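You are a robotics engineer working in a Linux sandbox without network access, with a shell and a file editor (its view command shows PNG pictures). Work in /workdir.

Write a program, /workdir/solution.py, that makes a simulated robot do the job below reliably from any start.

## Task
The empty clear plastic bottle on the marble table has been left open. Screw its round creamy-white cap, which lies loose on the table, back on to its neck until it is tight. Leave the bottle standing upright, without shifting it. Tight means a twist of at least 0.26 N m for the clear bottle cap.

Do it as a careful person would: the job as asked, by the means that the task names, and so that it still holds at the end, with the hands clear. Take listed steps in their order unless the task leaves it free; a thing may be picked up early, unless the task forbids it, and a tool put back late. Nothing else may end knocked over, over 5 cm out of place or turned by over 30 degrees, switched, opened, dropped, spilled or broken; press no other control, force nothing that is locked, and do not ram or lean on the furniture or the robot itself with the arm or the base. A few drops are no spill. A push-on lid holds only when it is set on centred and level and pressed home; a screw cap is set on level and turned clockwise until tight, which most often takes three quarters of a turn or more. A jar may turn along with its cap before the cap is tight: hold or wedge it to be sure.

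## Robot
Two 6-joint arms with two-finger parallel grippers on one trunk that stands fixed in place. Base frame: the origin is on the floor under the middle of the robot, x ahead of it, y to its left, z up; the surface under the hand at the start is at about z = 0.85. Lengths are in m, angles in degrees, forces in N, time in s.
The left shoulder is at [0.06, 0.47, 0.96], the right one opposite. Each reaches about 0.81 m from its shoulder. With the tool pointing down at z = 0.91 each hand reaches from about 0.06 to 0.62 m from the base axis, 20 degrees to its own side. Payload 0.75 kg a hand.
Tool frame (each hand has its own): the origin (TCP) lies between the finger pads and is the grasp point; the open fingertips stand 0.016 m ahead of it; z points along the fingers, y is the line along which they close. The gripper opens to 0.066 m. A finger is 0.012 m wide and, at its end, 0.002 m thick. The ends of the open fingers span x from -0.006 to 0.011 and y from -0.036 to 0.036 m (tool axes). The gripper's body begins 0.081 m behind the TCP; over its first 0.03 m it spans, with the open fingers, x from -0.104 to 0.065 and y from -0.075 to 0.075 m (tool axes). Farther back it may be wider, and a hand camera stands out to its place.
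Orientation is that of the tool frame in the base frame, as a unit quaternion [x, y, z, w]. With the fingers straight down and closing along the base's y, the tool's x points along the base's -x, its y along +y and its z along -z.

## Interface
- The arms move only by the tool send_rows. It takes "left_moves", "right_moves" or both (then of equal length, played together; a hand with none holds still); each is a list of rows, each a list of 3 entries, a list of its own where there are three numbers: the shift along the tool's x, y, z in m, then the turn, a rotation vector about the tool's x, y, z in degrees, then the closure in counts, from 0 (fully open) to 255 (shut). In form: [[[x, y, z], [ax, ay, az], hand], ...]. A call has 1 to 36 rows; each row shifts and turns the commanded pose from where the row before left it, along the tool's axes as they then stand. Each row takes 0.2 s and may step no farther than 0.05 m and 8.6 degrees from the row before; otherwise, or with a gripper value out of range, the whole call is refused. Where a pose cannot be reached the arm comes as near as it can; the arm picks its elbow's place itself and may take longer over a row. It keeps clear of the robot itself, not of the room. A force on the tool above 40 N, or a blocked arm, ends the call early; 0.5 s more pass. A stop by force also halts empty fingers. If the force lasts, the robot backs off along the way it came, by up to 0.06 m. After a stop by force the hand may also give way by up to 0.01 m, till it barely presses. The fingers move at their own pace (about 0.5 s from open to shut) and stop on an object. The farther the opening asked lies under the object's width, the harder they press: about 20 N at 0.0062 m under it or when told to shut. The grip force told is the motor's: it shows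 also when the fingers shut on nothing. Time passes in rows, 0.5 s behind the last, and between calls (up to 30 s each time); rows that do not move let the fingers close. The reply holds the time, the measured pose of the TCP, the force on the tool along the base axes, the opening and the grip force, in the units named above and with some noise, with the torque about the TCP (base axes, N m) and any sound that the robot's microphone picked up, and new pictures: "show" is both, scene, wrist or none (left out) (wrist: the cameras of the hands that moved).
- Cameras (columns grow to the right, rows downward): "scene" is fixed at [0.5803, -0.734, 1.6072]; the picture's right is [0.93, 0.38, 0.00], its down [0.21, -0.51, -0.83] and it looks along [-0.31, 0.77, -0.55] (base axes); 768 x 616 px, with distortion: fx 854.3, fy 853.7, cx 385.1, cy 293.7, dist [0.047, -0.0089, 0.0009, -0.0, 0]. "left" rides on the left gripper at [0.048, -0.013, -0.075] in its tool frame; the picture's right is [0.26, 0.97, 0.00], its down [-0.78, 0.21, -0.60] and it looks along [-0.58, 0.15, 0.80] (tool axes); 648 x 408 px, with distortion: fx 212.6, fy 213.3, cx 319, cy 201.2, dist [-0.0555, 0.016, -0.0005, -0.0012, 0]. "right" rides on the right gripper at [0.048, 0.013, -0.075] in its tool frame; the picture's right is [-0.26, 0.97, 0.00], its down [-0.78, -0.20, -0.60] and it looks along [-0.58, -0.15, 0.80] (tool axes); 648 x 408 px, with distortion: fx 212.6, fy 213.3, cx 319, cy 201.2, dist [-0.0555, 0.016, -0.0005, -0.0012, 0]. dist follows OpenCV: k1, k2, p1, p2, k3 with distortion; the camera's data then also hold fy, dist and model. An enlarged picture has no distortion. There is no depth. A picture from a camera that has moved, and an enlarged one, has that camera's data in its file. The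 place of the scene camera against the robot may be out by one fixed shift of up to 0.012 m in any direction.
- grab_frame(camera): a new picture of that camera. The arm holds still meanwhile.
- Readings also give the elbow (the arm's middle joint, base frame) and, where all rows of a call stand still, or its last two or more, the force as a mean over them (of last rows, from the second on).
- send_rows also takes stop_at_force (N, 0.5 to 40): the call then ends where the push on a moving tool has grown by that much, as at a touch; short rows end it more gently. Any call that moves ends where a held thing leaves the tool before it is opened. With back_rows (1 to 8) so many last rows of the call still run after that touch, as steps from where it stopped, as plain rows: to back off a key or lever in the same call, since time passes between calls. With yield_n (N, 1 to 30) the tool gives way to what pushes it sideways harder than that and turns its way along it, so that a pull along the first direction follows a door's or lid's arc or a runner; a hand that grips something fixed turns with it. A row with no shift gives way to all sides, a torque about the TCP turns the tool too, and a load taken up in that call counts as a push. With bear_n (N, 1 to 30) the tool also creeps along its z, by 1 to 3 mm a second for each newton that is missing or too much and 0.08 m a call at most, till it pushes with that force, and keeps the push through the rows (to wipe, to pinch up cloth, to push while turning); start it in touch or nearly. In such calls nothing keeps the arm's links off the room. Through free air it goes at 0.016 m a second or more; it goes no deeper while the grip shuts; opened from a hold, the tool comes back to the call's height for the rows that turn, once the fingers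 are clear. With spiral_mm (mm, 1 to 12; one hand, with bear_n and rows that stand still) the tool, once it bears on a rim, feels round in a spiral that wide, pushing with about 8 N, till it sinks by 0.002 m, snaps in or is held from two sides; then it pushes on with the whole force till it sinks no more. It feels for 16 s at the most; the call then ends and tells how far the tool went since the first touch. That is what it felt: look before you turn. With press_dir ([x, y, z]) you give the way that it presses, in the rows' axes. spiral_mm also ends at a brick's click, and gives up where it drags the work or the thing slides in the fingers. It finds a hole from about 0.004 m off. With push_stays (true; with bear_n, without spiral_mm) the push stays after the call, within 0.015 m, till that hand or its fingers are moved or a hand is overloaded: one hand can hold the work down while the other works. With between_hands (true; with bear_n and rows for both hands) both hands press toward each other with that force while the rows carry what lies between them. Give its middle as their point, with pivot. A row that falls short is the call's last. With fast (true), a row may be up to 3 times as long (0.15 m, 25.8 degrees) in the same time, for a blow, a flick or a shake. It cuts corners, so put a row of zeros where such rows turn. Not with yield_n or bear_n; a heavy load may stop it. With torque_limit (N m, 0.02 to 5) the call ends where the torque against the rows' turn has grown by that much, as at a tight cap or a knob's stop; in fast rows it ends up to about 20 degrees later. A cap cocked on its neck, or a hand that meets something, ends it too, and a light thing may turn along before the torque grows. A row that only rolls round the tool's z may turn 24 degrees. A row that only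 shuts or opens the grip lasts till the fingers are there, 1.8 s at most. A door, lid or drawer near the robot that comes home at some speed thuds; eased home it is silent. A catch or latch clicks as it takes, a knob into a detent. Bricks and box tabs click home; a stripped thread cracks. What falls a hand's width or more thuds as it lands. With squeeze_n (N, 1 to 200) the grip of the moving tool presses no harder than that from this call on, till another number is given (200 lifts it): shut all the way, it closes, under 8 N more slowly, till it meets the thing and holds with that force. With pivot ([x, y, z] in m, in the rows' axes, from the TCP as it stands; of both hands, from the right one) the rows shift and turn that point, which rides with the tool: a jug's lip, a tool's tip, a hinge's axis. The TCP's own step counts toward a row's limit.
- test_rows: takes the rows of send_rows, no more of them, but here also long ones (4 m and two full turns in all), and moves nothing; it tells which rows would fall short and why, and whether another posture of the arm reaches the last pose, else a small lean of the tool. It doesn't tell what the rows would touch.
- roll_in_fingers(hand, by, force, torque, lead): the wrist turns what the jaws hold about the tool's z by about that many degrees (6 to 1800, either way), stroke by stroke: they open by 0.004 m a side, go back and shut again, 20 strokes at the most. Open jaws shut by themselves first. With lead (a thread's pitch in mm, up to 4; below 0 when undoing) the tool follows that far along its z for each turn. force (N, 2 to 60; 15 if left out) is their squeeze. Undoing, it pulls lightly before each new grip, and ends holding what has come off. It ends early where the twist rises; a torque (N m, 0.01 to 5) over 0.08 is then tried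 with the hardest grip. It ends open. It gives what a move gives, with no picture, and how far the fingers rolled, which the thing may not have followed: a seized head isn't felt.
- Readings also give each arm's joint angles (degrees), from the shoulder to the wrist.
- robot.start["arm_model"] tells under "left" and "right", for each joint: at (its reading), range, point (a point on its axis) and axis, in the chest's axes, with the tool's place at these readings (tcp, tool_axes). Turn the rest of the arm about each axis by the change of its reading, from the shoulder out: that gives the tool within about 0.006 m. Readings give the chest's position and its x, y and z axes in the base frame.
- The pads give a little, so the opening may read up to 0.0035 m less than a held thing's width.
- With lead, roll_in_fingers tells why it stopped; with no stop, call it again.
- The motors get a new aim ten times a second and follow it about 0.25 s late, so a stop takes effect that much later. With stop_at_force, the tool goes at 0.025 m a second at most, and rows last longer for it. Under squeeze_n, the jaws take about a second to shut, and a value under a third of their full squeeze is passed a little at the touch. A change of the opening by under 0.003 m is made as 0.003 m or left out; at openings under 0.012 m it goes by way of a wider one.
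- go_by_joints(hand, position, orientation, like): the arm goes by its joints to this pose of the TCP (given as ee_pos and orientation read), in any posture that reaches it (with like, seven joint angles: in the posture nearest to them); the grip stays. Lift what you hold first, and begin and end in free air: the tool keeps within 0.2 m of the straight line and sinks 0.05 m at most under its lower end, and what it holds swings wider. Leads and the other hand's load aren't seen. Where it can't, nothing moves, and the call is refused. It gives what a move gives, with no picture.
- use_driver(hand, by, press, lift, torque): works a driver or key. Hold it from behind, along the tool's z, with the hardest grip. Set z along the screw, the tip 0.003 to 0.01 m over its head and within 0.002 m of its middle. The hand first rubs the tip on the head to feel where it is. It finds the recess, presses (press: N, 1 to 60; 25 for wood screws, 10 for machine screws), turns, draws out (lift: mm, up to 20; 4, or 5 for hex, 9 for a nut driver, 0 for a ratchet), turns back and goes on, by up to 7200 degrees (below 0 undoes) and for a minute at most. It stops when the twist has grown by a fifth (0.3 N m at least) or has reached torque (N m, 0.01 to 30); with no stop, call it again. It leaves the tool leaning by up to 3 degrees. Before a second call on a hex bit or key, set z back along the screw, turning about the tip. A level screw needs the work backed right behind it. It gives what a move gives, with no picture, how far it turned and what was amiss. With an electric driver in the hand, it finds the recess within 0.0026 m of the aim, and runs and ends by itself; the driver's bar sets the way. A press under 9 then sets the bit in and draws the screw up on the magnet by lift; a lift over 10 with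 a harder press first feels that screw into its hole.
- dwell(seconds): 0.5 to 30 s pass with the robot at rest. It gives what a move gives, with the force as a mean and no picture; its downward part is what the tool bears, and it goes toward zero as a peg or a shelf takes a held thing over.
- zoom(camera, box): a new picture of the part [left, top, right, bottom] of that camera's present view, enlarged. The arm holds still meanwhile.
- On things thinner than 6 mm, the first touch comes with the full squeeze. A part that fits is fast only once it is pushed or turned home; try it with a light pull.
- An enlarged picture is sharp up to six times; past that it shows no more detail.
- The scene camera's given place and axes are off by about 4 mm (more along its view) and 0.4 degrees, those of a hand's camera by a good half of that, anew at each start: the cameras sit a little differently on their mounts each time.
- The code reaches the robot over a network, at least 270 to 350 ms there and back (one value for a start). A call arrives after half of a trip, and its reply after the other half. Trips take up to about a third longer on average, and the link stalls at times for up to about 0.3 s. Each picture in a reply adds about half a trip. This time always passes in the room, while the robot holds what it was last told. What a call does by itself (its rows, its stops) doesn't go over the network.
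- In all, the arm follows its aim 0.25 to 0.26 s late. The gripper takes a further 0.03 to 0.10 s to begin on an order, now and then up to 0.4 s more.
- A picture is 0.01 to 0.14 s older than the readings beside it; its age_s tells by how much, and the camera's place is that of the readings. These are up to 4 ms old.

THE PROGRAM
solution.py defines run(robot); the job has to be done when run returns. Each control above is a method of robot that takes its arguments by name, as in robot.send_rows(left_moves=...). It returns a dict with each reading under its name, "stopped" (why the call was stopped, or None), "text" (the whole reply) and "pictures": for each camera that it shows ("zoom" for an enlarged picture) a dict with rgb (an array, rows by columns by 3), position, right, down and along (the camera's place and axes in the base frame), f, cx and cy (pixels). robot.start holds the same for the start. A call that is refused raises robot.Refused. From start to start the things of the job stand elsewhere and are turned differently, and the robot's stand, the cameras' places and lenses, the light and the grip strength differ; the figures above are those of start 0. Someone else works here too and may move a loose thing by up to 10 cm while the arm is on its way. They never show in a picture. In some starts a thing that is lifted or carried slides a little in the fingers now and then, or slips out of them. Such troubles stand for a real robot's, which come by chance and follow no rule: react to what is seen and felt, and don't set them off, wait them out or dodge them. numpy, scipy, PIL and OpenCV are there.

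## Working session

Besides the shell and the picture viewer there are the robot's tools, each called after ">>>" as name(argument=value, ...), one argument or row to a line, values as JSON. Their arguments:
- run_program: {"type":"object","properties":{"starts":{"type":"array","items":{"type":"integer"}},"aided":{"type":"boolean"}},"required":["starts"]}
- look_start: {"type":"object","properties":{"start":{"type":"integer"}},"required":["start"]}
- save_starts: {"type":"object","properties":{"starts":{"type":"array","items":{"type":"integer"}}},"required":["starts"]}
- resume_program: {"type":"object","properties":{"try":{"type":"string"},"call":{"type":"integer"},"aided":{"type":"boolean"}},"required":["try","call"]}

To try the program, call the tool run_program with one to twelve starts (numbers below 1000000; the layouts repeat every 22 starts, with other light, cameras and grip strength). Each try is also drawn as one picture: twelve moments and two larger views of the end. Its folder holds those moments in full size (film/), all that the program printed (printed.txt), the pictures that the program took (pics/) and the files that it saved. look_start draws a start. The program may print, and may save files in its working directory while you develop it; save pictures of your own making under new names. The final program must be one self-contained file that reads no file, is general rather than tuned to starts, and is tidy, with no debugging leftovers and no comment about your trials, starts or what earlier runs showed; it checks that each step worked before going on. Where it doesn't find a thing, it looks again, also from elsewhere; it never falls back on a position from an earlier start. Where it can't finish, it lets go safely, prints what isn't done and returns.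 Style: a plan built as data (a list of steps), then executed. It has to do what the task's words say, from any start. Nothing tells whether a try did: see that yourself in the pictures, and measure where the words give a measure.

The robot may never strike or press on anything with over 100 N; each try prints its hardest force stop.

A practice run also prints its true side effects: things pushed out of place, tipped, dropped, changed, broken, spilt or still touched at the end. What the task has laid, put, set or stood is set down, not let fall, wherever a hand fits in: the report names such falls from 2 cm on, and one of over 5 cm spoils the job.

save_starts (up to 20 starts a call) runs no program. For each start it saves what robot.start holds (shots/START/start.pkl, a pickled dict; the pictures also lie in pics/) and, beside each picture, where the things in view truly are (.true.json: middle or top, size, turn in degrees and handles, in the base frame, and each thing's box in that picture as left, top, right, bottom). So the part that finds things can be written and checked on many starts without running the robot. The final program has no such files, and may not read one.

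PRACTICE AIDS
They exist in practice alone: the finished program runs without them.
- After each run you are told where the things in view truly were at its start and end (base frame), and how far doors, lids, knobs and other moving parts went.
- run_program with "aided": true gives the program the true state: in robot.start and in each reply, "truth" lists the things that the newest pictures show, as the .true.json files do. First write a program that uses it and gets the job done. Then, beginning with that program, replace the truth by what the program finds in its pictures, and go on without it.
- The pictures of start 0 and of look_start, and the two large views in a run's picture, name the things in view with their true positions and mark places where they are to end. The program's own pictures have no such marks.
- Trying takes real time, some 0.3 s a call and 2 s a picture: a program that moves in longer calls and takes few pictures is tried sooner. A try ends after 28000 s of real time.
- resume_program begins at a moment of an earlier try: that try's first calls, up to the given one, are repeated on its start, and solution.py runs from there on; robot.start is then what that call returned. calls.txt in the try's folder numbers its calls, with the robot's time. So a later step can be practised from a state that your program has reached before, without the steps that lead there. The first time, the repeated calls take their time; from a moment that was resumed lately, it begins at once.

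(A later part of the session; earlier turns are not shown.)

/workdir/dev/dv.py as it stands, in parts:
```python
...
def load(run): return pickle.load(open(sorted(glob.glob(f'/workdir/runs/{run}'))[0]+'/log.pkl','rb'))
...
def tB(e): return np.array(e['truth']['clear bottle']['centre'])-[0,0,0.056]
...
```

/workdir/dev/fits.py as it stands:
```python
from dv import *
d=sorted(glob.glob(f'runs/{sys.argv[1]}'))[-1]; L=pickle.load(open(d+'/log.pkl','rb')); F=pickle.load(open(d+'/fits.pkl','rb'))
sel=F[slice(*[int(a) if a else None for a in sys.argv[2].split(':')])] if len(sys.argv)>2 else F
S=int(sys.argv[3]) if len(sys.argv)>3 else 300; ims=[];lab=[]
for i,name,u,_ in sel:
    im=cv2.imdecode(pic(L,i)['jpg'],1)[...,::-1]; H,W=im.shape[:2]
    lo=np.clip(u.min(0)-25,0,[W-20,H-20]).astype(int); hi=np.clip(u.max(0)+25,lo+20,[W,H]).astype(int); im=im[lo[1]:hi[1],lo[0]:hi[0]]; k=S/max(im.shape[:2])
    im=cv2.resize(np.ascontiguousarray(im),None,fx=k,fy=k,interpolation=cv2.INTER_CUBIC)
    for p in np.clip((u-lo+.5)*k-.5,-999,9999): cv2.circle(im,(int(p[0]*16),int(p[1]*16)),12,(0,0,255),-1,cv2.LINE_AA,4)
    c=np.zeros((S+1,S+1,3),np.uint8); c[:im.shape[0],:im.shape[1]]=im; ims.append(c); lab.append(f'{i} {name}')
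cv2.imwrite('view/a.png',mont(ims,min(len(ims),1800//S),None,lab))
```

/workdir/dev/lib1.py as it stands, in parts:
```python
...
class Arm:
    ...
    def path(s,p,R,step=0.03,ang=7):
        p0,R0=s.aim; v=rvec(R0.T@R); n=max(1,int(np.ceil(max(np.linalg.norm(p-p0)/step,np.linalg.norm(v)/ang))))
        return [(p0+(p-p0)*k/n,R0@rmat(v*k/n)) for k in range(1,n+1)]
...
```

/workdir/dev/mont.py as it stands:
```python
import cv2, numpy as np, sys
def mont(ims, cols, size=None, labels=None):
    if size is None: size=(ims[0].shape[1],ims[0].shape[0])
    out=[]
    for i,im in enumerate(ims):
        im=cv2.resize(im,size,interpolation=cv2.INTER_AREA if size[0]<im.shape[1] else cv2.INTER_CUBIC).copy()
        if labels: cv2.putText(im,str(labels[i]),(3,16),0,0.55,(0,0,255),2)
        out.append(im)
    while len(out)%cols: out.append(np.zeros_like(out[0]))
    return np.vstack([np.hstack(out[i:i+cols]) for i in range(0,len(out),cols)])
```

>>> run_program(
  starts=[8,10,11,12,13,14,15,17,19,20,21,0],
  aided=true,
)

```text
start 8: the program ran to its end; ended at 245 s after 170 calls; force stops 0; side effects: none; picture: runs/029_start8/film.png
truly, at the start (base frame, m): clear bottle middle [0.251, -0.014, 0.906], turned -170.0 degrees; clear bottle cap middle [0.47, 0.01, 0.858], turned -90.0 degrees; scale tare button middle [0.544, 0.065, 0.869], slid to -0.0 (shut 0.0, open 0.002); clean paper cup middle [0.55, 0.3, 0.892], turned -80.0 degrees; steel plate middle [0.583, -0.203, 0.864], turned -90.0 degrees; steel plate middle [0.583, -0.202, 0.86], turned -90.0 degrees; scale middle [0.63, 0.12, 0.859], turned -90.0 degrees; mint-stained paper cup middle [0.545, -0.366, 0.892], turned -90.0 degrees
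truly, at the end (base frame, m): clear bottle middle [0.252, -0.01, 0.906], turned -171.0 degrees; clear bottle cap middle [0.252, -0.01, 0.957], turned -27.0 degrees; clean paper cup middle [0.55, 0.3, 0.892], turned -80.0 degrees; clean paper cup middle [0.54, 0.395, 0.892], turned -125.0 degrees; short stirring stick middle [0.55, -0.369, 0.896], turned -3.0 degrees; mint-stained paper cup middle [0.545, -0.366, 0.892], turned -90.0 degrees; clean paper cup middle [0.55, 0.49, 0.892], turned -40.0 degrees; steel plate middle [0.583, -0.203, 0.864], turned -90.0 degrees; steel plate middle [0.583, -0.202, 0.86], turned -90.0 degrees; scale tare button middle [0.544, 0.065, 0.869], slid to -0.0 (shut 0.0, open 0.002)
truly, parts that move: scale tare button slides from 0 (shut) to 2 (open) mm: -0 at the start, -0 to -0 on the way, -0 at the end

start 10: the program ran to its end; ended at 238 s after 171 calls; force stops 0; side effects: none; picture: runs/029_start10/film.png
truly, at the start (base frame, m): clear bottle middle [0.357, 0.051, 0.906], turned 88.0 degrees; clear bottle cap middle [0.47, 0.01, 0.858], turned -90.0 degrees; scale tare button middle [0.544, 0.065, 0.869], slid to -0.0 (shut 0.0, open 0.002); steel plate middle [0.583, -0.203, 0.864], turned -90.0 degrees; steel plate middle [0.583, -0.202, 0.86], turned -90.0 degrees; clean paper cup middle [0.55, 0.3, 0.892], turned -80.0 degrees; mint-stained paper cup middle [0.545, -0.366, 0.892], turned -90.0 degrees; short stirring stick middle [0.55, -0.369, 0.896], turned -3.0 degrees; scale middle [0.63, 0.12, 0.859], turned -90.0 degrees
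truly, at the end (base frame, m): clear bottle middle [0.36, 0.056, 0.906], turned 88.0 degrees; clear bottle cap middle [0.36, 0.056, 0.957], turned 16.0 degrees; short stirring stick middle [0.55, -0.369, 0.896], turned -3.0 degrees; mint-stained paper cup middle [0.545, -0.366, 0.892], turned -90.0 degrees; clean paper cup middle [0.55, 0.3, 0.892], turned -80.0 degrees; clean paper cup middle [0.54, 0.395, 0.892], turned -125.0 degrees; steel plate middle [0.583, -0.203, 0.864], turned -90.0 degrees; steel plate middle [0.583, -0.202, 0.86], turned -90.0 degrees
truly, parts that move: scale tare button slides from 0 (shut) to 2 (open) mm: -0 at the start, -0 to -0 on the way, -0 at the end

start 11: the program ran to its end; ended at 221 s after 172 calls; force stops 0; side effects: none; picture: runs/029_start11/film.png
truly, at the start (base frame, m): clear bottle middle [0.354, -0.112, 0.906], turned -106.0 degrees; short stirring stick middle [0.55, -0.419, 0.896], turned -3.0 degrees; mint-stained paper cup middle [0.545, -0.416, 0.892], turned -90.0 degrees; steel plate middle [0.583, -0.253, 0.864], turned -90.0 degrees; steel plate middle [0.583, -0.252, 0.86], turned -90.0 degrees; clear bottle cap middle [0.47, -0.04, 0.858], turned -90.0 degrees; scale tare button middle [0.544, 0.015, 0.869], slid to -0.0 (shut 0.0, open 0.002); purple-stained paper cup middle [0.643, -0.383, 0.892], turned -90.0 degrees; orange-stained paper cup middle [0.637, -0.456, 0.892], turned -90.0 degrees; marbled stirring stick middle [0.691, -0.424, 0.906], turned 157.0 degrees; clean paper cup middle [0.55, 0.25, 0.892], turned -80.0 degrees; pink-smeared stirring stick middle [0.726, -0.35, 0.913], turned 161.0 degrees; pink-stained paper cup middle [0.703, -0.424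, 0.892], turned -90.0 degrees; scale middle [0.63, 0.07, 0.859], turned -90.0 degrees; mint-stained stirring stick middle [0.745, -0.378, 0.91], turned -60.0 degrees; two-tone paper cup middle [0.743, -0.363, 0.892], turned -90.0 degrees
truly, at the end (base frame, m): clear bottle middle [0.358, -0.113, 0.906], turned -107.0 degrees; clear bottle cap middle [0.358, -0.113, 0.957], turned 16.0 degrees; clean paper cup middle [0.54, 0.345, 0.892], turned -125.0 degrees; clean paper cup middle [0.55, 0.25, 0.892], turned -80.0 degrees; short stirring stick middle [0.55, -0.419, 0.896], turned -3.0 degrees; clean paper cup middle [0.55, 0.44, 0.892], turned -40.0 degrees; mint-stained paper cup middle [0.545, -0.416, 0.892], turned -90.0 degrees; steel plate middle [0.583, -0.253, 0.864], turned -90.0 degrees; steel plate middle [0.583, -0.252, 0.86], turned -90.0 degrees
truly, parts that move: scale tare button slides from 0 (shut) to 2 (open) mm: -0 at the start, -0 to -0 on the way, -0 at the end

start 12: the program ran to its end; ended at 249 s after 179 calls; force stops 0; side effects: none; picture: runs/029_start12/film.png
truly, at the start (base frame, m): clear bottle middle [0.287, 0.007, 0.906], turned -57.0 degrees; clear bottle cap middle [0.47, 0.06, 0.858], turned -90.0 degrees; scale tare button middle [0.544, 0.115, 0.869], slid to -0.0 (shut 0.0, open 0.002); clean paper cup middle [0.55, 0.35, 0.892], turned -80.0 degrees; scale middle [0.63, 0.17, 0.859], turned -90.0 degrees; clean paper cup middle [0.54, 0.445, 0.892], turned -125.0 degrees; steel plate middle [0.583, -0.153, 0.864], turned -90.0 degrees; steel plate middle [0.583, -0.152, 0.86], turned -90.0 degrees; short stirring stick middle [0.55, -0.319, 0.896], turned -3.0 degrees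; mint-stained paper cup middle [0.544, -0.316, 0.892], turned -90.0 degrees
truly, at the end (base frame, m): clear bottle middle [0.292, 0.009, 0.906], turned -58.0 degrees; clear bottle cap middle [0.292, 0.009, 0.957], turned -25.0 degrees; short stirring stick middle [0.55, -0.319, 0.896], turned -3.0 degrees; mint-stained paper cup middle [0.544, -0.316, 0.892], turned -90.0 degrees; clean paper cup middle [0.55, 0.35, 0.892], turned -80.0 degrees; clean paper cup middle [0.54, 0.445, 0.892], turned -125.0 degrees; scale tare button middle [0.544, 0.115, 0.869], slid to -0.0 (shut 0.0, open 0.002); steel plate middle [0.583, -0.153, 0.864], turned -90.0 degrees; steel plate middle [0.583, -0.152, 0.86], turned -90.0 degrees
truly, parts that move: scale tare button slides from 0 (shut) to 2 (open) mm: -0 at the start, -0 to -0 on the way, -0 at the end

start 13: the program ran to its end; ended at 247 s after 189 calls; force stops 0; side effects: none; picture: runs/029_start13/film.png
truly, at the start (base frame, m): clear bottle middle [0.336, 0.031, 0.906], turned -7.0 degrees; clear bottle cap middle [0.52, 0.01, 0.858], turned -90.0 degrees; clean paper cup middle [0.6, 0.3, 0.892], turned -80.0 degrees; scale tare button middle [0.594, 0.065, 0.869], slid to -0.0 (shut 0.0, open 0.002); clean paper cup middle [0.59, 0.395, 0.892], turned -125.0 degrees; scale middle [0.68, 0.12, 0.859], turned -90.0 degrees; steel plate middle [0.633, -0.203, 0.864], turned -90.0 degrees; steel plate middle [0.633, -0.202, 0.86], turned -90.0 degrees
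truly, at the end (base frame, m): clear bottle middle [0.321, 0.116, 0.906], turned -5.0 degrees; clear bottle cap middle [0.321, 0.116, 0.957], turned -21.0 degrees; clean paper cup middle [0.6, 0.3, 0.892], turned -80.0 degrees; clean paper cup middle [0.59, 0.395, 0.892], turned -125.0 degrees; short stirring stick middle [0.6, -0.369, 0.896], turned -3.0 degrees; mint-stained paper cup middle [0.594, -0.366, 0.892], turned -90.0 degrees
truly, parts that move: scale tare button slides from 0 (shut) to 2 (open) mm: -0 at the start, -0 to -0 on the way, -0 at the end
FAILED look the bottle over : the bottle is not where it was

start 14: the program ran to its end; ended at 285 s after 214 calls; force stops 0; side effects: none; picture: runs/029_start14/film.png
truly, at the start (base frame, m): clear bottle middle [0.326, -0.063, 0.906], turned 173.0 degrees; clear bottle cap middle [0.52, 0.01, 0.858], turned -90.0 degrees; scale tare button middle [0.594, 0.065, 0.869], slid to -0.0 (shut 0.0, open 0.002); steel plate middle [0.633, -0.203, 0.864], turned -90.0 degrees; short stirring stick middle [0.6, -0.369, 0.896], turned -3.0 degrees; mint-stained paper cup middle [0.594, -0.366, 0.892], turned -90.0 degrees; steel plate middle [0.633, -0.202, 0.86], turned -90.0 degrees; clean paper cup middle [0.6, 0.3, 0.892], turned -80.0 degrees
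truly, at the end (base frame, m): clear bottle middle [0.317, -0.132, 0.906], turned 177.0 degrees; clear bottle cap middle [0.317, -0.132, 0.957], turned 17.0 degrees; clean paper cup middle [0.6, 0.3, 0.892], turned -80.0 degrees; clean paper cup middle [0.59, 0.395, 0.892], turned -125.0 degrees; short stirring stick middle [0.6, -0.369, 0.896], turned -3.0 degrees; mint-stained paper cup middle [0.594, -0.366, 0.892], turned -90.0 degrees
truly, parts that move: scale tare button slides from 0 (shut) to 2 (open) mm: -0 at the start, -0 to -0 on the way, -0 at the end
FAILED look the bottle over : the bottle is not where it was

start 15: the program ran to its end; ended at 44 s after 48 calls; force stops 0; side effects: none; picture: runs/029_start15/film.png
truly, at the start (base frame, m): clear bottle middle [0.306, -0.032, 0.906], turned 92.0 degrees; clear bottle cap middle [0.47, 0.01, 0.858], turned -90.0 degrees; scale tare button middle [0.544, 0.065, 0.869], slid to -0.0 (shut 0.0, open 0.002); steel plate middle [0.583, -0.203, 0.864], turned -90.0 degrees; steel plate middle [0.583, -0.202, 0.86], turned -90.0 degrees; clean paper cup middle [0.55, 0.3, 0.892], turned -80.0 degrees; scale middle [0.63, 0.12, 0.859], turned -90.0 degrees; mint-stained paper cup middle [0.544, -0.366, 0.892], turned -90.0 degrees; short stirring stick middle [0.55, -0.369, 0.896], turned -3.0 degrees; clean paper cup middle [0.54, 0.395, 0.892], turned -125.0 degrees
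truly, at the end (base frame, m): clear bottle middle [0.399, -0.008, 0.906], turned 91.0 degrees; clean paper cup middle [0.55, 0.3, 0.892], turned -80.0 degrees; short stirring stick middle [0.55, -0.369, 0.896], turned -3.0 degrees; mint-stained paper cup middle [0.544, -0.366, 0.892], turned -90.0 degrees; clean paper cup middle [0.54, 0.395, 0.892], turned -125.0 degrees; steel plate middle [0.583, -0.203, 0.864], turned -90.0 degrees; clear bottle cap middle [0.47, 0.01, 0.858], turned -90.0 degrees; clean paper cup middle [0.55, 0.49, 0.892], turned -40.0 degrees; steel plate middle [0.583, -0.202, 0.86], turned -90.0 degrees
truly, parts that move: scale tare button slides from 0 (shut) to 2 (open) mm: -0 at the start, -0 to -0 on the way, -0 at the end
FAILED look the bottle over : the bottle is not where it was
FAILED choose the hands : neither hand can get at the cap while the other holds the bottle
FAILED choose the hands : neither hand can get at the cap while the other holds the bottle
FAILED choose the hands : neither hand can get at the cap while the other holds the bottle

start 17: the program ran to its end; ended at 245 s after 173 calls; force stops 0; side effects: none; picture: runs/029_start17/film.png
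truly, at the start (base frame, m): clear bottle middle [0.338, -0.158, 0.906], turned 126.0 degrees; clear bottle cap middle [0.52, -0.04, 0.858], turned -90.0 degrees; scale tare button middle [0.594, 0.015, 0.869], slid to -0.0 (shut 0.0, open 0.002); short stirring stick middle [0.6, -0.419, 0.896], turned -3.0 degrees; mint-stained paper cup middle [0.595, -0.416, 0.892], turned -90.0 degrees; steel plate middle [0.633, -0.253, 0.864], turned -90.0 degrees; steel plate middle [0.633, -0.252, 0.86], turned -90.0 degrees; clean paper cup middle [0.6, 0.25, 0.892], turned -80.0 degrees; purple-stained paper cup middle [0.693, -0.383, 0.892], turned -90.0 degrees; scale middle [0.68, 0.07, 0.859], turned -90.0 degrees
truly, at the end (base frame, m): clear bottle middle [0.345, -0.159, 0.906], turned 127.0 degrees; clear bottle cap middle [0.345, -0.159, 0.957], turned 14.0 degrees; clean paper cup middle [0.59, 0.345, 0.892], turned -125.0 degrees; clean paper cup middle [0.6, 0.25, 0.892], turned -80.0 degrees; clean paper cup middle [0.6, 0.44, 0.892], turned -40.0 degrees
truly, parts that move: scale tare button slides from 0 (shut) to 2 (open) mm: -0 at the start, -0 to -0 on the way, -0 at the end

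start 19: the program ran to its end; ended at 255 s after 181 calls; force stops 0; side effects: none; picture: runs/029_start19/film.png
truly, at the start (base frame, m): clear bottle middle [0.302, 0.01, 0.906], turned 41.0 degrees; clear bottle cap middle [0.47, 0.01, 0.858], turned -90.0 degrees; scale tare button middle [0.544, 0.065, 0.869], slid to -0.0 (shut 0.0, open 0.002); steel plate middle [0.583, -0.203, 0.864], turned -90.0 degrees; steel plate middle [0.583, -0.202, 0.86], turned -90.0 degrees; clean paper cup middle [0.55, 0.3, 0.892], turned -80.0 degrees; scale middle [0.63, 0.12, 0.859], turned -90.0 degrees
truly, at the end (base frame, m): clear bottle middle [0.346, 0.084, 0.906], turned 39.0 degrees; clear bottle cap middle [0.346, 0.084, 0.957], turned 4.0 degrees; mint-stained paper cup middle [0.545, -0.366, 0.892], turned -90.0 degrees; clean paper cup middle [0.55, 0.3, 0.892], turned -80.0 degrees; clean paper cup middle [0.54, 0.395, 0.892], turned -125.0 degrees; steel plate middle [0.583, -0.203, 0.864], turned -90.0 degrees; steel plate middle [0.583, -0.202, 0.86], turned -90.0 degrees
truly, parts that move: scale tare button slides from 0 (shut) to 2 (open) mm: -0 at the start, -0 to -0 on the way, -0 at the end
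FAILED look the bottle over : the bottle is not where it was

start 20: the program ran to its end; ended at 376 s after 253 calls; force stops 1, the hardest at 40 N; side effects: clear bottle was pushed out of place; picture: runs/029_start20/film.png
truly, at the start (base frame, m): clear bottle middle [0.395, 0.004, 0.906], turned 99.0 degrees; clear bottle cap middle [0.47, 0.11, 0.858], turned -90.0 degrees; scale tare button middle [0.544, 0.165, 0.869], slid to -0.0 (shut 0.0, open 0.002); steel plate middle [0.583, -0.103, 0.864], turned -90.0 degrees; steel plate middle [0.583, -0.102, 0.86], turned -90.0 degrees; clean paper cup middle [0.55, 0.4, 0.892], turned -80.0 degrees; scale middle [0.63, 0.22, 0.859], turned -90.0 degrees; short stirring stick middle [0.55, -0.269, 0.896], turned -3.0 degrees; mint-stained paper cup middle [0.544, -0.266, 0.892], turned -90.0 degrees; clean paper cup middle [0.54, 0.495, 0.892], turned -125.0 degrees; purple-stained paper cup middle [0.643, -0.233, 0.892], turned -90.0 degrees
truly, at the end (base frame, m): clear bottle middle [0.349, -0.018, 0.906], turned 84.0 degrees; clear bottle cap middle [0.349, -0.018, 0.96], turned -108.0 degrees; short stirring stick middle [0.55, -0.269, 0.896], turned -3.0 degrees; mint-stained paper cup middle [0.544, -0.266, 0.892], turned -90.0 degrees; clean paper cup middle [0.55, 0.4, 0.892], turned -80.0 degrees; scale tare button middle [0.544, 0.165, 0.869], slid to -0.0 (shut 0.0, open 0.002); clean paper cup middle [0.54, 0.495, 0.892], turned -125.0 degrees
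truly, parts that move: scale tare button slides from 0 (shut) to 2 (open) mm: -0 at the start, -0 to -0 on the way, -0 at the end
FAILED measure the neck : the bottle is not where it was
FAILED carry the cap to the bottle : the bottle is not where it was
FAILED screw the cap tight : the left hand was stopped on its way

start 21: the program ran to its end; ended at 46 s after 58 calls; force stops 0; side effects: none; picture: runs/029_start21/film.png
truly, at the start (base frame, m): clear bottle middle [0.412, -0.172, 0.906], turned 129.0 degrees; clear bottle cap middle [0.52, -0.04, 0.858], turned -90.0 degrees; scale tare button middle [0.594, 0.015, 0.869], slid to -0.0 (shut 0.0, open 0.002); clean paper cup middle [0.6, 0.25, 0.892], turned -80.0 degrees; scale middle [0.68, 0.07, 0.859], turned -90.0 degrees
truly, at the end (base frame, m): clear bottle middle [0.441, -0.261, 0.906], turned 132.0 degrees; clean paper cup middle [0.59, 0.345, 0.892], turned -125.0 degrees; clean paper cup middle [0.6, 0.25, 0.892], turned -80.0 degrees; mint-stained paper cup middle [0.594, -0.416, 0.892], turned -90.0 degrees
truly, parts that move: scale tare button slides from 0 (shut) to 2 (open) mm: -0 at the start, -0 to -0 on the way, -0 at the end
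FAILED look the bottle over : the bottle is not where it was
FAILED choose the hands : neither hand can get at the cap while the other holds the bottle
FAILED choose the hands : neither hand can get at the cap while the other holds the bottle
FAILED choose the hands : neither hand can get at the cap while the other holds the bottle

start 0: the program ran to its end; ended at 246 s after 169 calls; force stops 0; side effects: none; picture: runs/029_start0/film.png
truly, at the start (base frame, m): clear bottle middle [0.27, 0.092, 0.906], turned -170.0 degrees; clear bottle cap middle [0.47, 0.06, 0.858], turned -90.0 degrees; scale tare button middle [0.544, 0.115, 0.869], slid to -0.0 (shut 0.0, open 0.002); steel plate middle [0.583, -0.153, 0.864], turned -90.0 degrees; steel plate middle [0.583, -0.152, 0.86], turned -90.0 degrees; clean paper cup middle [0.55, 0.35, 0.892], turned -80.0 degrees; clean paper cup middle [0.54, 0.445, 0.892], turned -125.0 degrees; mint-stained paper cup middle [0.544, -0.316, 0.892], turned -90.0 degrees; scale middle [0.63, 0.17, 0.859], turned -90.0 degrees
truly, at the end (base frame, m): clear bottle middle [0.275, 0.094, 0.906], turned -170.0 degrees; clear bottle cap middle [0.275, 0.094, 0.957], turned -22.0 degrees; mint-stained paper cup middle [0.544, -0.316, 0.892], turned -90.0 degrees; clean paper cup middle [0.55, 0.35, 0.892], turned -80.0 degrees; clean paper cup middle [0.54, 0.445, 0.892], turned -125.0 degrees; scale tare button middle [0.544, 0.115, 0.869], slid to -0.0 (shut 0.0, open 0.002); steel plate middle [0.583, -0.153, 0.864], turned -90.0 degrees; steel plate middle [0.583, -0.152, 0.86], turned -90.0 degrees
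truly, parts that move: scale tare button slides from 0 (shut) to 2 (open) mm: -0 at the start, -0 to -0 on the way, -0 at the end
```

```bash
cd /workdir; python dev/sm.py 029; dev/lg 029_start20 | grep -v settle | cut -c1-210 | sed -n '1,140p'
```

```text
029_start0 F0.4 F0.43 g3,3 w57 (1.5,4) (0.2,4) v (1.2,-1) @ (1.1,-8) rel t0 p-3 lean0 sh5 turned 277 tw [0.31, 0.38, 0.44] true 278 z0.957 t0 sh5
029_start8 F0.27 F0.4 g12,12 w55 (0.8,5) v (0.6,-3) @ (0.7,-9) rel t0 p-17 lean0 sh4 turned 278 tw [0.21, 0.35, 0.40] true 275 z0.957 t0 sh4
029_start10 F0.52 F0.61 g18,12 w58 (1.5,4) (1.1,5) v (1.2,-5) (0.4,-9) rel t0 p-14 lean0 sh6 turned 262 tw [0.26, 0.34, 0.44] true 262 z0.957 t0 sh6
029_start11 F0.44 F0.65 g9,9 w53 (1.6,4) (0.4,3) v (1.1,-5) (0.1,-8) rel t0 p-13 lean0 sh4 turned 262 tw [0.26, 0.33, 0.45] true 260 z0.957 t0 sh4
029_start12 F0.31 F0.49 g6,6 w54 (2.6,6) (0.9,4) v (1.6,-5) (0.5,-9) rel t0 p-5 lean0 sh6 turned 278 tw [0.27, 0.37, 0.42] true 276 z0.957 t0 sh5
029_start13 !! the bottle is not where it was| F0.36 F0.46 g21,21 w54 (3.2,4) (0.9,4) v (0.4,-4) (0.1,-9) rel t0 p-25 lean0 sh5 turned 282 tw [0.32, 0.32, 0.46] true 279 z0.957 t0 sh5
029_start14 !! the bottle is not where it was| F0.37 F0.55 g24,24 w56 (1.1,4) v (0.2,-4) (0.1,-8) rel t0 p-26 lean0 sh2 turned 262 tw [0.32, 0.32, 0.40] true 260 z0.957 t0 sh2
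029_start15 !! the bottle is not where it was| !! neither hand can get at the cap while the ot| !! neither hand can get at the cap while the ot| !! neither hand can get at the cap while the ot|
029_start17 F0.48 F0.61 g15,15 w54 (0.3,7) v (0.6,-3) @ (0.4,-9) rel t0 p-20 lean0 sh8 turned 262 tw [0.23, 0.40, 0.47] true 262 z0.957 t0 sh7
029_start19 !! the bottle is not where it was| F0.56 F0.62 g12,12 w57 (1.0,4) v (0.6,-6) (0.9,-10) rel t0 p-14 lean0 sh3 turned 262 tw [0.22, 0.30, 0.43] true 261 z0.957 t0 sh3
029_start20 !! the bottle is not where it was| F0.44 F0.55 g39,39 !! the bottle is not where it was| SETDOWN F0.26 F0.3 g15,15 w54 (2.7,4) (1.0,3) v (0.3,-0) @ (0.5,-9) rel t0 p-18 lean6 !!FORCE[241] !! the left hand was stopped on its way| sh16 turned None tw [] true 0 z0.96 t0 sh13
029_start21 !! the bottle is not where it was| !! neither hand can get at the cap while the ot| !! neither hand can get at the cap while the ot| !! neither hand can get at the cap while the ot|
runs/029_start20
[0] == clear the view 0.0
[0] travel left 0 [0.086 0.086 0.176]
[1] travel right 0 [0.179 0.179 0.377]
[2] KEEP k0
[2] == find the bottle and the cap 4.8
[4] search bottle scene [0.36 0. 0.85] [0.41, 0.4, 0.22, 0.18, 0.17]
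[5] fit bottle scene 0.5 [ 0.4028 -0.0015 0.8517] [ 0.1 -0.3] [ 7.8 -5.8 1.7]
[8] search cap scene [0.36 0. 0.85] [0.63, 0.25, 0.24, 0.21, 0.18]
[9] fit cap scene 0.74 [0.4789 0.1107 0.8471] [-0.3 -0.6] [ 8.9 0.6 -2.9]
[10] KEEP k1
[10] == choose the hands 4.8
[10] hands 52.0 left
[10] KEEP k2
[10] == look the bottle over 4.8
[10] travel left 0 [0.312 0.078 0.078]
[13] fit bottle view 0.47 [0.3947 0.0082 0.8512] [-0.2 -0.5] [-0.5 3.8 1.2]
[13] travel left 0 [0.069 0.039 0.039]
[16] fit bottle view 0.62 [0.3915 0.0041 0.8516] [0.6 0.2] [-2.9 0.3 1.6]
[16] KEEP k3
[16] == measure the neck 16.3
[16] travel left 0 [0.041 0.02 0.02 ]
[19] fit bottle view 0.07 [0.4002 0.0065 0.8527] [-1.3 -1.2] [71.9 26.3 2.7]
[19] FAILED the bottle is not where it was
[19] T tle[0.327, -0.021, 0.906] y97.0 t0 cap[0.47, 0.11, 0.858] y-90.0 t0
[19] == clear the view 23.4
[20] travel left 0 [0.066 0.066 0.301]
[21] travel right 0 [0.312 0.306 0.306]
[22] KEEP k0
[22] == find the bottle and the cap 34.1
[24] search bottle scene [0.3934 0.0047 0.85 ] [0.33, 0.33, 0.23, 0.21, 0.19]
[25] fit bottle scene 0.41 [ 0.3345 -0.03 0.8552] [ 0.2 -0.5] [ 7.8 -9.5 5.2]
[28] search cap scene [0.4784 0.1071 0.85 ] [0.67, 0.26, 0.25, 0.18, 0.18]
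[29] fit cap scene 0.74 [0.4789 0.1103 0.8475] [-0.4 -0.6] [ 8.8 0.2 -2.5]
[30] KEEP k1
[30] == choose the hands 34.1
[30] hands 39.0 right
[30] KEEP k2
[30] == look the bottle over 34.1
[30] travel right 0 [0.273 0.081 0.081]
[33] fit bottle view 0.68 [ 0.3335 -0.0407 0.8464] [-1. 3.6] [ 5.5 -16.2 -3.8]
[33] travel right 0 [0.08 0.042 0.042]
[36] fit bottle view 0.64 [ 0.3296 -0.0277 0.8472] [ 0.2 -0. ] [ 2.8 -6.8 -2.8]
[36] KEEP k3
[36] == measure the neck 45.0
[36] travel right 0 [0.041 0.022 0.022]
[39] fit bottle view 0.61 [ 0.3303 -0.0283 0.8472] [-0.1 0. ] [ 3.2 -7.3 -2.8]
[39] travel right 0 [0.013 0.013 0.022]
[42] fit bottle view 0.65 [ 0.3311 -0.024 0.8466] [ 0.2 -0. ] [ 4.3 -3.1 -3.4]
[42] neck [ 0.3312 -0.0263 0.8469 -0.0022 0.0002] [3.5834 0.9889 0.0014] [3.5519 0.814 0.0066]
[42] KEEP k4
[42] == line up the holding hand 54.8
[42] travel left 0 [0.182 0.086 0.108]
[43] by joints [ 61.3536 -18.7897 152.65 -0.0192 -41.3848 0.2162] [ 61.0586 -18.8048 152.5969 -0.3279 -41.0763 0.444 ] 60.2
[44] travel right 0 [0.031 0.031 0.042]
[47] fit bottle view 0.62 [ 0.3319 -0.0262 0.8465] [-0.3 0.1] [ 4.6 -5. -3.5]
[49] travel right 0 [0.046 0.04 0.04 ]
[52] fit bottle view 0.64 [ 0.3316 -0.0259 0.8466] [ 0.1 -0.1] [ 4.7 -5. -3.4]
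[54] fingers 0.44 [ 0.5 -10.7 10.6] [ 1. 3.7 -4.7]
[57] travel right 0 [0.034 0.034 0.036]
[60] fit bottle view 0.64 [ 0.3315 -0.0261 0.8464] [0.1 0.2] [ 4.6 -4.9 -3.6]
[62] travel right 0 [0.036 0.036 0.039]
[65] fit bottle view 0.61 [ 0.3314 -0.0255 0.8462] [ 0. -0.1] [ 4.5 -4.7 -3.8]
[67] fingers 0.55 [ 1.1 -10.8 8.1] [ 0.6 -1.4 -0.8]
[69] travel left 0 [0.108 0.075 0.159]
[70] by joints [ 49.974 -19.6536 98.8807 -4.8952 97.9431 4.1897] [ 50.1172 -19.3697 99.7446 -4.6814 97.6578 3.9297] 96.8
[70] KEEP k5
[70] == find the cap 96.8
[70] travel right 0 [0.042 0.027 0.088]
[73] search cap right [0.4784 0.1072 0.85 ] [0.37, 0.34, 0.32, 0.31, 0.31]
[74] fit cap right 0.34 [0.555 0.2227 0.8257] [ 22. -10.8] [ 88. 111.2 -25.1]
[75] fit cap right 0.34 [0.5553 0.2528 0.8239] [20.3 -1.8] [ 88.1 142.6 -26.7]
[76] travel right 0 [0.095 0.095 0.271]
[79] search cap scene [0.4784 0.1072 0.85 ] [0.66, 0.27, 0.23, 0.2, 0.16]
[80] fit cap scene 0.73 [0.4788 0.1102 0.8476] [-0.3 -0.7] [ 8.8 0.1 -2.4]
[81] travel right 0 [0.286 0.088 0.088]
[84] search cap right [0.4784 0.1072 0.85 ] [0.49, 0.34, 0.31, 0.22, 0.21]
[85] fit cap right 0.57 [0.4727 0.1087 0.8404] [-1.1 0.6] [ 2.5 -1.2 -9.6]
[85] KEEP k6
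[85] == pick up the cap 117.5
[85] grasp [39. 54.5 39. ] 55
[85] travel right 0 [0.071 0.054 0.054]
[89] fit cap right 0.66 [0.4713 0.1075 0.842 ] [ 0.4 -0.3] [ 1.4 -2.5 -8. ]
[92] fit cap right 0.61 [0.4723 0.1074 0.8417] [-0. 0.2] [ 2.3 -2.5 -8.3]
[95] T before pick tle[0.327, -0.021, 0.906] y97.0 t0 cap[0.47, 0.11, 0.858] y-90.0 t0
[96] T picked 0.0426 33.0 tle[0.327, -0.021, 0.906] y97.0 t0 cap[0.473, 0.108, 0.859] y-90.0 t1
[97] T lifted tle[0.327, -0.021, 0.906] y97.0 t0 cap[0.46, 0.096, 0.859] y-90.0 t2
[99] fit cap right 0.61 [0.4627 0.0928 0.8423] [0.3 2.8] [ 2.7 -1.8 -8.7]
[99] carried [ 0.0039 -0.0007 0.0091] [-41.6679 1.2927]
[99] KEEP k7
[99] == carry the cap to the bottle 136.8
[100] T up tle[0.327, -0.021, 0.906] y97.0 t0 cap[0.445, 0.087, 0.989] y-90.0 t2
[100] travel right 0 [0.058 0.026 0.026]
[101] T over tle[0.327, -0.021, 0.906] y97.0 t0 cap[0.343, 0.002, 1.015] y-87.0 t2
[103] fit cap right 0.67 [0.347 0.0002 0.9991] [-1.7 0.1] [ 3.7 -1.8 -7.9]
[103] carried [ 0.0037 -0.0007 0.0089] [-41.2922 1.3833]
[105] fit bottle view 0.11 [ 0.3307 -0.0252 0.842 ] [0.1 0.7] [ 3.8 -3.6 -8. ]
[105] FAILED the bottle is not where it was
[105] T tle[0.327, -0.021, 0.906] y97.0 t0 cap[0.343, 0.002, 1.015] y-86.0 t2
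[105] == clear the view 142.8
[105] travel right 0 [0.036 0.036 0.045]
[108] T set down tle[0.327, -0.021, 0.906] y97.0 t0 cap[0.479, 0.1, 0.859] y-90.0 t1
[111] travel right 0 [0.083 0.08 0.271]
[112] travel left 0 [0.306 0.306 0.311]
[113] KEEP k0
[113] == find the bottle and the cap 166.8
[115] search bottle scene [ 0.3316 -0.0257 0.85 ] [0.39, 0.39, 0.23, 0.2, 0.18]
[116] fit bottle scene 0.49 [ 0.3346 -0.03 0.8552] [ 0. -0.3] [ 7.6 -9.3 5.2]
[119] search cap scene [0.4723 0.1075 0.85 ] [0.67, 0.26, 0.24, 0.2, 0.16]
[120] fit cap scene 0.7 [0.4868 0.1018 0.8464] [-0.2 -0.8] [ 8.8 1.7 -3.6]
[121] KEEP k1
[121] == choose the hands 166.8
[121] hands 34.0 left
[121] KEEP k2
[121] == look the bottle over 166.8
[121] travel left 0 [0.327 0.079 0.079]
[124] fit bottle view 0.45 [ 0.3059 -0.0157 0.8541] [ 5.7 -0.2] [-15.5 5.1 3.8]
[124] travel left 0 [0.069 0.04 0.04 ]
[127] fit bottle view 0.62 [ 0.3213 -0.0228 0.8513] [1. 1.] [-4.8 -0.9 1.3]
[127] KEEP k3
[127] == measure the neck 178.3
[127] travel left 0 [0.034 0.022 0.022]
[130] fit bottle view 0.63 [ 0.3309 -0.0219 0.851 ] [-0.7 0.7] [ 3.3 -0.2 1. ]
[130] travel left 0 [0.027 0.021 0.021]
[133] fit bottle view 0.6 [ 0.3241 -0.018 0.8514] [ 0.5 -0.4] [-2.4 2.6 1.4]
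[133] neck [ 0.3274 -0.0193 0.8511 -0.0012 0.0015] [ 0.5995 -0.4431 -1.3754] [ 0.1863 -0.9638 -1.3711]
[133] KEEP k4
[133] == line up the holding hand 192.7
[133] travel right 0 [0.129 0.076 0.104]
[134] by joints [ 59.5591 -31.273 158.1655 0.7604 -32.2001 -3.4074] [ 59.231 -30.1678 157.9256 -0.3361 -31.2875 -2.3668] 198.0
[135] travel left 0 [0.022 0.022 0.034]
[138] fit bottle view 0.59 [ 0.3297 -0.0209 0.8517] [-0.1 -0.2] [ 2.6 -0.1 1.7]
[140] travel left 0 [0.026 0.026 0.04 ]
[143] fit bottle view 0.64 [ 0.3319 -0.0205 0.8509] [-0.6 0.1] [4.4 0.6 0.9]
[145] fingers 0.26 [ -9.9 2.1 -13. ] [ -1.3 -12.8 1.7]
[149] travel left 0 [0.044 0.041 0.041]
[152] fit bottle view 0.6 [ 0.3401 -0.0126 0.8503] [-0.3 0. ] [ 4.8 -0.6 0.3]
[154] travel left 0 [0.044 0.036 0.036]
[157] fit bottle view 0.56 [ 0.3378 -0.0129 0.8519] [ 0.7 -0.3] [ 3.5 -1.1 1.9]
[159] fingers 0.3 [-12.5 -3.9 -7.7] [1.7 2.1 0.1]
```

View /workdir/runs/029_start20/film.png

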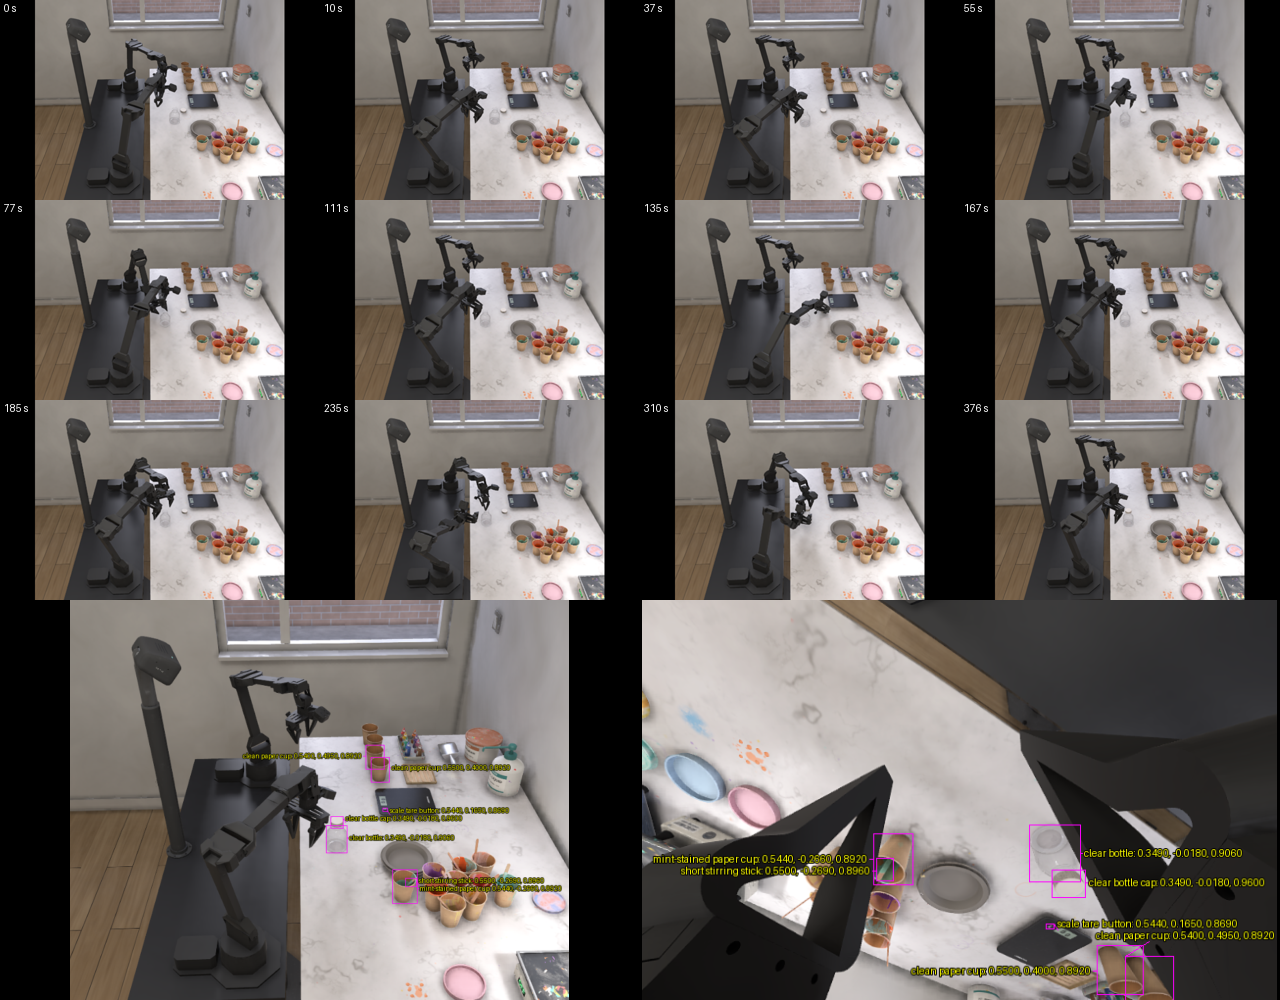

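```bash
cd /workdir; dev/lg 029_start20 | grep -v settle | cut -c1-230 | sed -n '141,230p' | grep -v KEEP; python - <<'E'
import sys; sys.path.insert(0,'/workdir/dev')
from dv import *
L=load('029_start20')
for i in list(range(144,151))+list(range(238,244)):
    e=L[i]; s=e['state']
    print(i,e['name'],s['left_ee_pos'],s['right_ee_pos'],s['left_joint angles'],s['right_contact_force'],tB(e))
E
python dev/fits.py 029_start20 22:38 300; python - <<'E'
import pickle
F=pickle.load(open('/workdir/runs/029_start20/fits.pkl','rb'))
print([(k,f[0],f[1]) for k,f in enumerate(F)][20:40])
E
```

```text
[161] travel right 0 [0.062 0.048 0.112]
[162] by joints [ 50.7116 -9.9138 90.7126 -6.2714 111.8049 2.7443] [ 50.8298 -10.0754 91.5753 -6.0994 111.3176 2.6855] 238.2
[162] == find the cap 238.2
[162] travel left 0 [0.034 0.034 0.126]
[165] search cap left [0.4861 0.0974 0.85 ] [0.68, 0.31, 0.3, 0.28, 0.26]
[166] fit cap left 0.82 [0.4696 0.0935 0.8513] [3.4 1.8] [-7.9 -6.3 1.2]
[166] == pick up the cap 240.9
[166] grasp [ 15. -42.5 15. ] -42
[166] travel left 0 [0.123 0.114 0.114]
[170] fit cap left 0.66 [0.4781 0.0991 0.8518] [1.1 0.8] [ 0.2 -0.8 1.8]
[173] fit cap left 0.65 [0.4787 0.1003 0.8515] [-0.1 0.9] [0.6 0.4 1.4]
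[175] T before pick tle[0.335, -0.012, 0.906] y90.0 t0 cap[0.478, 0.1, 0.858] y-90.0 t0
[176] T picked 0.0422 32.7 tle[0.335, -0.012, 0.906] y90.0 t0 cap[0.482, 0.107, 0.862] y-88.0 t4
[177] T lifted tle[0.335, -0.012, 0.906] y90.0 t0 cap[0.47, 0.106, 0.872] y-88.0 t4
[179] fit cap left 0.7 [0.4712 0.1066 0.8653] [4.3 2.6] [1.8 1. 1.2]
[179] carried [ 0.0053 -0.0002 0.0043] [-15.6412 4.647 ]
[179] == carry the cap to the bottle 258.5
[180] T up tle[0.335, -0.012, 0.906] y90.0 t0 cap[0.471, 0.106, 0.983] y-87.0 t4
[180] travel left 0 [0.11 0.019 0.024]
[181] T over tle[0.335, -0.012, 0.906] y90.0 t0 cap[0.355, -0.033, 1.01] y-105.0 t5
[183] fit cap left 0.62 [ 0.3561 -0.0334 1.0037] [2.1 2.5] [1.4 0.9 1.7]
[183] carried [ 0.0046 -0.0003 0.0048] [-15.487 2.3684]
[185] fit bottle view 0.38 [ 0.3412 -0.0073 0.8514] [-0.6 -0.3] [5.6 4.4 1.4]
[185] == hold the bottle 264.7
[185] travel right 0 [0.115 0.087 0.102]
[186] by joints [ 60.7422 -28.9711 151.2639 9.3795 -17.146 -12.4691] [ 60.6401 -27.6554 151.1326 9.0267 -16.5327 -12.0654] 271.1
[193] fit cap left 0.6 [ 0.3552 -0.0343 1.0033] [3.8 2.9] [1.7 1.1 1.3]
[193] carried [0.0049 0.0001 0.0048] [-15.8389 3.5651]
[195] fit bottle view 0.37 [ 0.3405 -0.0077 0.8511] [-0.1 0. ] [4.5 3.3 1.1]
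[199] T before grip tle[0.339, -0.009, 0.906] y87.0 t0 cap[0.354, -0.035, 1.009] y-105.0 t5
[200] T light grip 0.054 tle[0.342, -0.012, 0.906] y87.0 t0 cap[0.354, -0.035, 1.009] y-105.0 t5
[202] T pressed 0.0536 [ 0.3397 -0.0049 0.922 ] [ 1.8 6.4 11. ] tle[0.342, -0.013, 0.906] y87.0 t1 cap[0.354, -0.035, 1.009] y-105.0 t5
[202] == set the cap on the neck 293.9
[204] fit cap left 0.61 [ 0.3551 -0.0347 1.0016] [3.8 3.1] [1.6 0.7 1.6]
[204] carried [0.0049 0.0001 0.0049] [-15.523 3.5049]
[206] fit bottle view 0.52 [ 0.3458 -0.0098 0.8516] [-0.2 -0.5] [3.5 2.7 1.6]
[213] fit cap left 0.64 [ 0.3441 -0.0114 0.9665] [3.2 1.4] [1.5 0.8 1.5]
[213] carried [ 0.005 -0.0001 0.0048] [-15.9024 3.4949]
[215] fit bottle neck 0.46 [ 0.3411 -0.0128 0.8509] [0.5 0.3] [-0.4 0.5 0.9]
[215] T miss [2.5 1. 3.6] piv -16 tle[0.342, -0.013, 0.906] y87.0 t0 cap[0.343, -0.012, 0.973] y-104.0 t3
[226] fit cap left 0.67 [ 0.3415 -0.0117 0.9664] [3.3 1.5] [1. 0.5 1.4]
[226] carried [ 0.0048 -0.0001 0.0041] [-15.8398 3.5908]
[228] fit bottle neck 0.44 [ 0.3416 -0.0128 0.8511] [0.4 0.2] [-0. 1.4 1.1]
[228] T miss [-0.3 1. 3.4] piv -16 tle[0.342, -0.014, 0.906] y87.0 t0 cap[0.341, -0.012, 0.973] y-104.0 t2
[229] down
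[231] fit cap left 0.66 [ 0.3423 -0.0137 0.962 ] [2.7 1.9] [1.7 0.6 1. ]
[231] carried [ 0.0054 -0.0002 0.005 ] [-16.1314 2.8423]
[233] fit bottle neck 0.43 [ 0.3422 -0.0136 0.8503] [0.4 0.1] [0.7 0.5 0.3]
[233] T miss [-0.3 -0.1 -0.3] piv -16 tle[0.342, -0.014, 0.906] y87.0 t0 cap[0.341, -0.014, 0.969] y-104.0 t3
[233] spiral
[234] # send_rows None ['the left tool went since the first touch: [-0.0007, -0.0012, -0.0005]']
[236] fit cap left 0.69 [ 0.3429 -0.0136 0.9533] [ 1.6 -0.2] [1.1 0.4 1.3]
[236] carried [ 0.0047 -0.0005 0.0039] [-17.6301 2.597 ]
[238] fit bottle neck 0.35 [ 0.3424 -0.0132 0.8501] [ 0.2 -0.1] [0.6 0.7 0.1]
[238] T miss [ 0.4 -0.3 -8.8] piv -18 tle[0.342, -0.014, 0.906] y87.0 t0 cap[0.342, -0.014, 0.96] y-105.0 t0
[240] T released tle[0.342, -0.014, 0.906] y87.0 t0 cap[0.342, -0.014, 0.96] y-105.0 t0
[240] == screw the cap tight 351.3
[240] stroke 6 -19.67084108546004 -99.67084108546004
[241] # send_rows stopped in row 7 (left hand): the force on the tool passed its limit at 40 N (the readings are from after the stop) (hand on the other arm); the commanded pose is now the measured one []
[241] FAILED the left hand was stopped on its way
[241] T tle[0.349, -0.018, 0.906] y85.0 t1 cap[0.35, -0.019, 0.961] y-107.0 t1
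[241] == let go 353.7
[242] T worker up tle[0.351, -0.019, 0.907] y84.0 t3 cap[0.353, -0.021, 0.961] y-108.0 t3
[243] T holder open [ 0.3626 -0.0179 0.9309] [1.6 2. 4.7] tle[0.351, -0.019, 0.908] y84.0 t3 cap[0.354, -0.02, 0.962] y-108.0 t3
[245] T holder up [ 0.3506 -0.0105 0.9337] [-1.1 -6.1 4.6] tle[0.349, -0.018, 0.906] y84.0 t0 cap[0.349, -0.018, 0.96] y-108.0 t0
[247] T holder out tle[0.349, -0.018, 0.906] y84.0 t0 cap[0.349, -0.018, 0.96] y-108.0 t0
[247] == check the result 364.0
[250] fit cap left 0.64 [ 0.347 -0.0183 0.9517] [-0.5 0.5] [-2. -0.3 -0.3]
[250] travel left 0 [0.069 0.069 0.301]
[252] travel right 0 [0.112 0.094 0.283]
[253] by joints [ 50.7116 -9.9138 90.7126 -6.2714 111.8049 2.7443] [ 50.809 -10.1685 91.7343 -6.0132 111.1986 2.5448] 376.1
[253] T end tle[0.349, -0.018, 0.906] y84.0 t0 cap[0.349, -0.018, 0.96] y-108.0 t0
144 grab_frame [0.3175, -0.0386, 1.0249] [0.2945, -0.1098, 0.9546] [63.1, 37.8, 0.0, 40.8, 0.1, 88.3, 166.1] [-3.7, -3.9, 7.4] [ 0.327 -0.021  0.85 ]
145 zoom [0.3175, -0.0386, 1.0249] [0.2945, -0.1098, 0.9546] [63.1, 37.8, 0.0, 40.8, 0.1, 88.3, 166.1] [-3.7, -3.9, 7.4] [ 0.327 -0.021  0.85 ]
146 send_rows [0.3172, -0.0386, 1.0265] [0.3146, -0.0552, 0.9095] [63.2, 37.6, 0.0, 40.9, 0.0, 88.3, 166.1] [-5.2, -10.6, 4.7] [ 0.332 -0.016  0.85 ]
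147 send_rows [0.3172, -0.0387, 1.0269] [0.317, -0.0405, 0.9197] [63.2, 37.6, 0.0, 40.9, 0.0, 88.3, 166.1] [-1.0, -2.7, -11.7] [ 0.335 -0.012  0.85 ]
148 send_rows [0.3172, -0.0387, 1.0275] [0.3164, -0.0443, 0.9269] [63.2, 37.6, 0.0, 40.8, 0.0, 88.2, 166.1] [6.5, 12.9, -8.3] [ 0.335 -0.012  0.85 ]
149 send_rows [0.3172, -0.0387, 1.028] [0.3187, -0.0459, 0.9264] [63.2, 37.5, 0.0, 40.8, 0.0, 88.2, 166.1] [1.2, 5.0, -5.6] [ 0.335 -0.012  0.85 ]
150 send_rows [0.3174, -0.037, 1.0269] [0.3187, -0.046, 0.9265] [63.1, 38.0, 0.0, 40.1, 0.0, 89.3, 166.4] [1.0, 4.7, -4.6] [ 0.335 -0.012  0.85 ]
238 zoom [0.3451, -0.0164, 0.9664] [0.3406, -0.0062, 0.9226] [60.5, 31.9, 0.0, 62.8, -2.6, 69.2, 1.6] [-3.4, -2.6, 9.8] [ 0.342 -0.014  0.85 ]
239 send_rows [0.34, -0.0163, 0.9623] [0.3405, -0.006, 0.9225] [60.6, 32.1, 0.0, 63.3, -1.7, 69.4, 1.4] [-1.3, -2.5, 10.0] [ 0.342 -0.014  0.85 ]
240 send_rows [0.3381, -0.0184, 0.9793] [0.3405, -0.0059, 0.9225] [60.9, 32.1, 0.0, 59.9, -1.7, 72.9, 1.3] [-0.9, -3.2, 10.2] [ 0.342 -0.014  0.85 ]
241 send_rows [0.346, -0.0116, 0.9848] [0.3484, -0.0104, 0.9239] [60.7, 42.2, 0.0, 40.0, -3.9, 92.9, 38.1] [-3.6, 2.9, -0.3] [ 0.349 -0.018  0.85 ]
242 send_rows [0.3285, -0.0007, 1.0461] [0.3508, -0.0117, 0.9248] [62.7, 35.6, 0.0, 40.2, -6.5, 96.2, 39.3] [-0.4, 1.1, -2.8] [ 0.351 -0.019  0.851]
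243 send_rows [0.3284, -0.0007, 1.0468] [0.3626, -0.0179, 0.9309] [62.7, 35.6, 0.0, 40.2, -6.5, 96.2, 39.3] [1.6, 2.0, 4.7] [ 0.351 -0.019  0.852]
[(20, 75, 'cap 0.34'), (21, 80, 'cap 0.73'), (22, 85, 'cap 0.57'), (23, 89, 'cap 0.66'), (24, 92, 'cap 0.61'), (25, 99, 'cap 0.61'), (26, 103, 'cap 0.67'), (27, 105, 'bottle 0.11'), (28, 116, 'bottle 0.49'), (29, 120, 'cap 0.70'), (30, 124, 'bottle 0.45'), (31, 127, 'bottle 0.62'), (32, 130, 'bottle 0.63'), (33, 133, 'bottle 0.60'), (34, 138, 'bottle 0.59'), (35, 143, 'bottle 0.64'), (36, 140, 'fingers 0.26'), (37, 145, 'fingers 0.26'), (38, 152, 'bottle 0.60'), (39, 157, 'bottle 0.56')]
```

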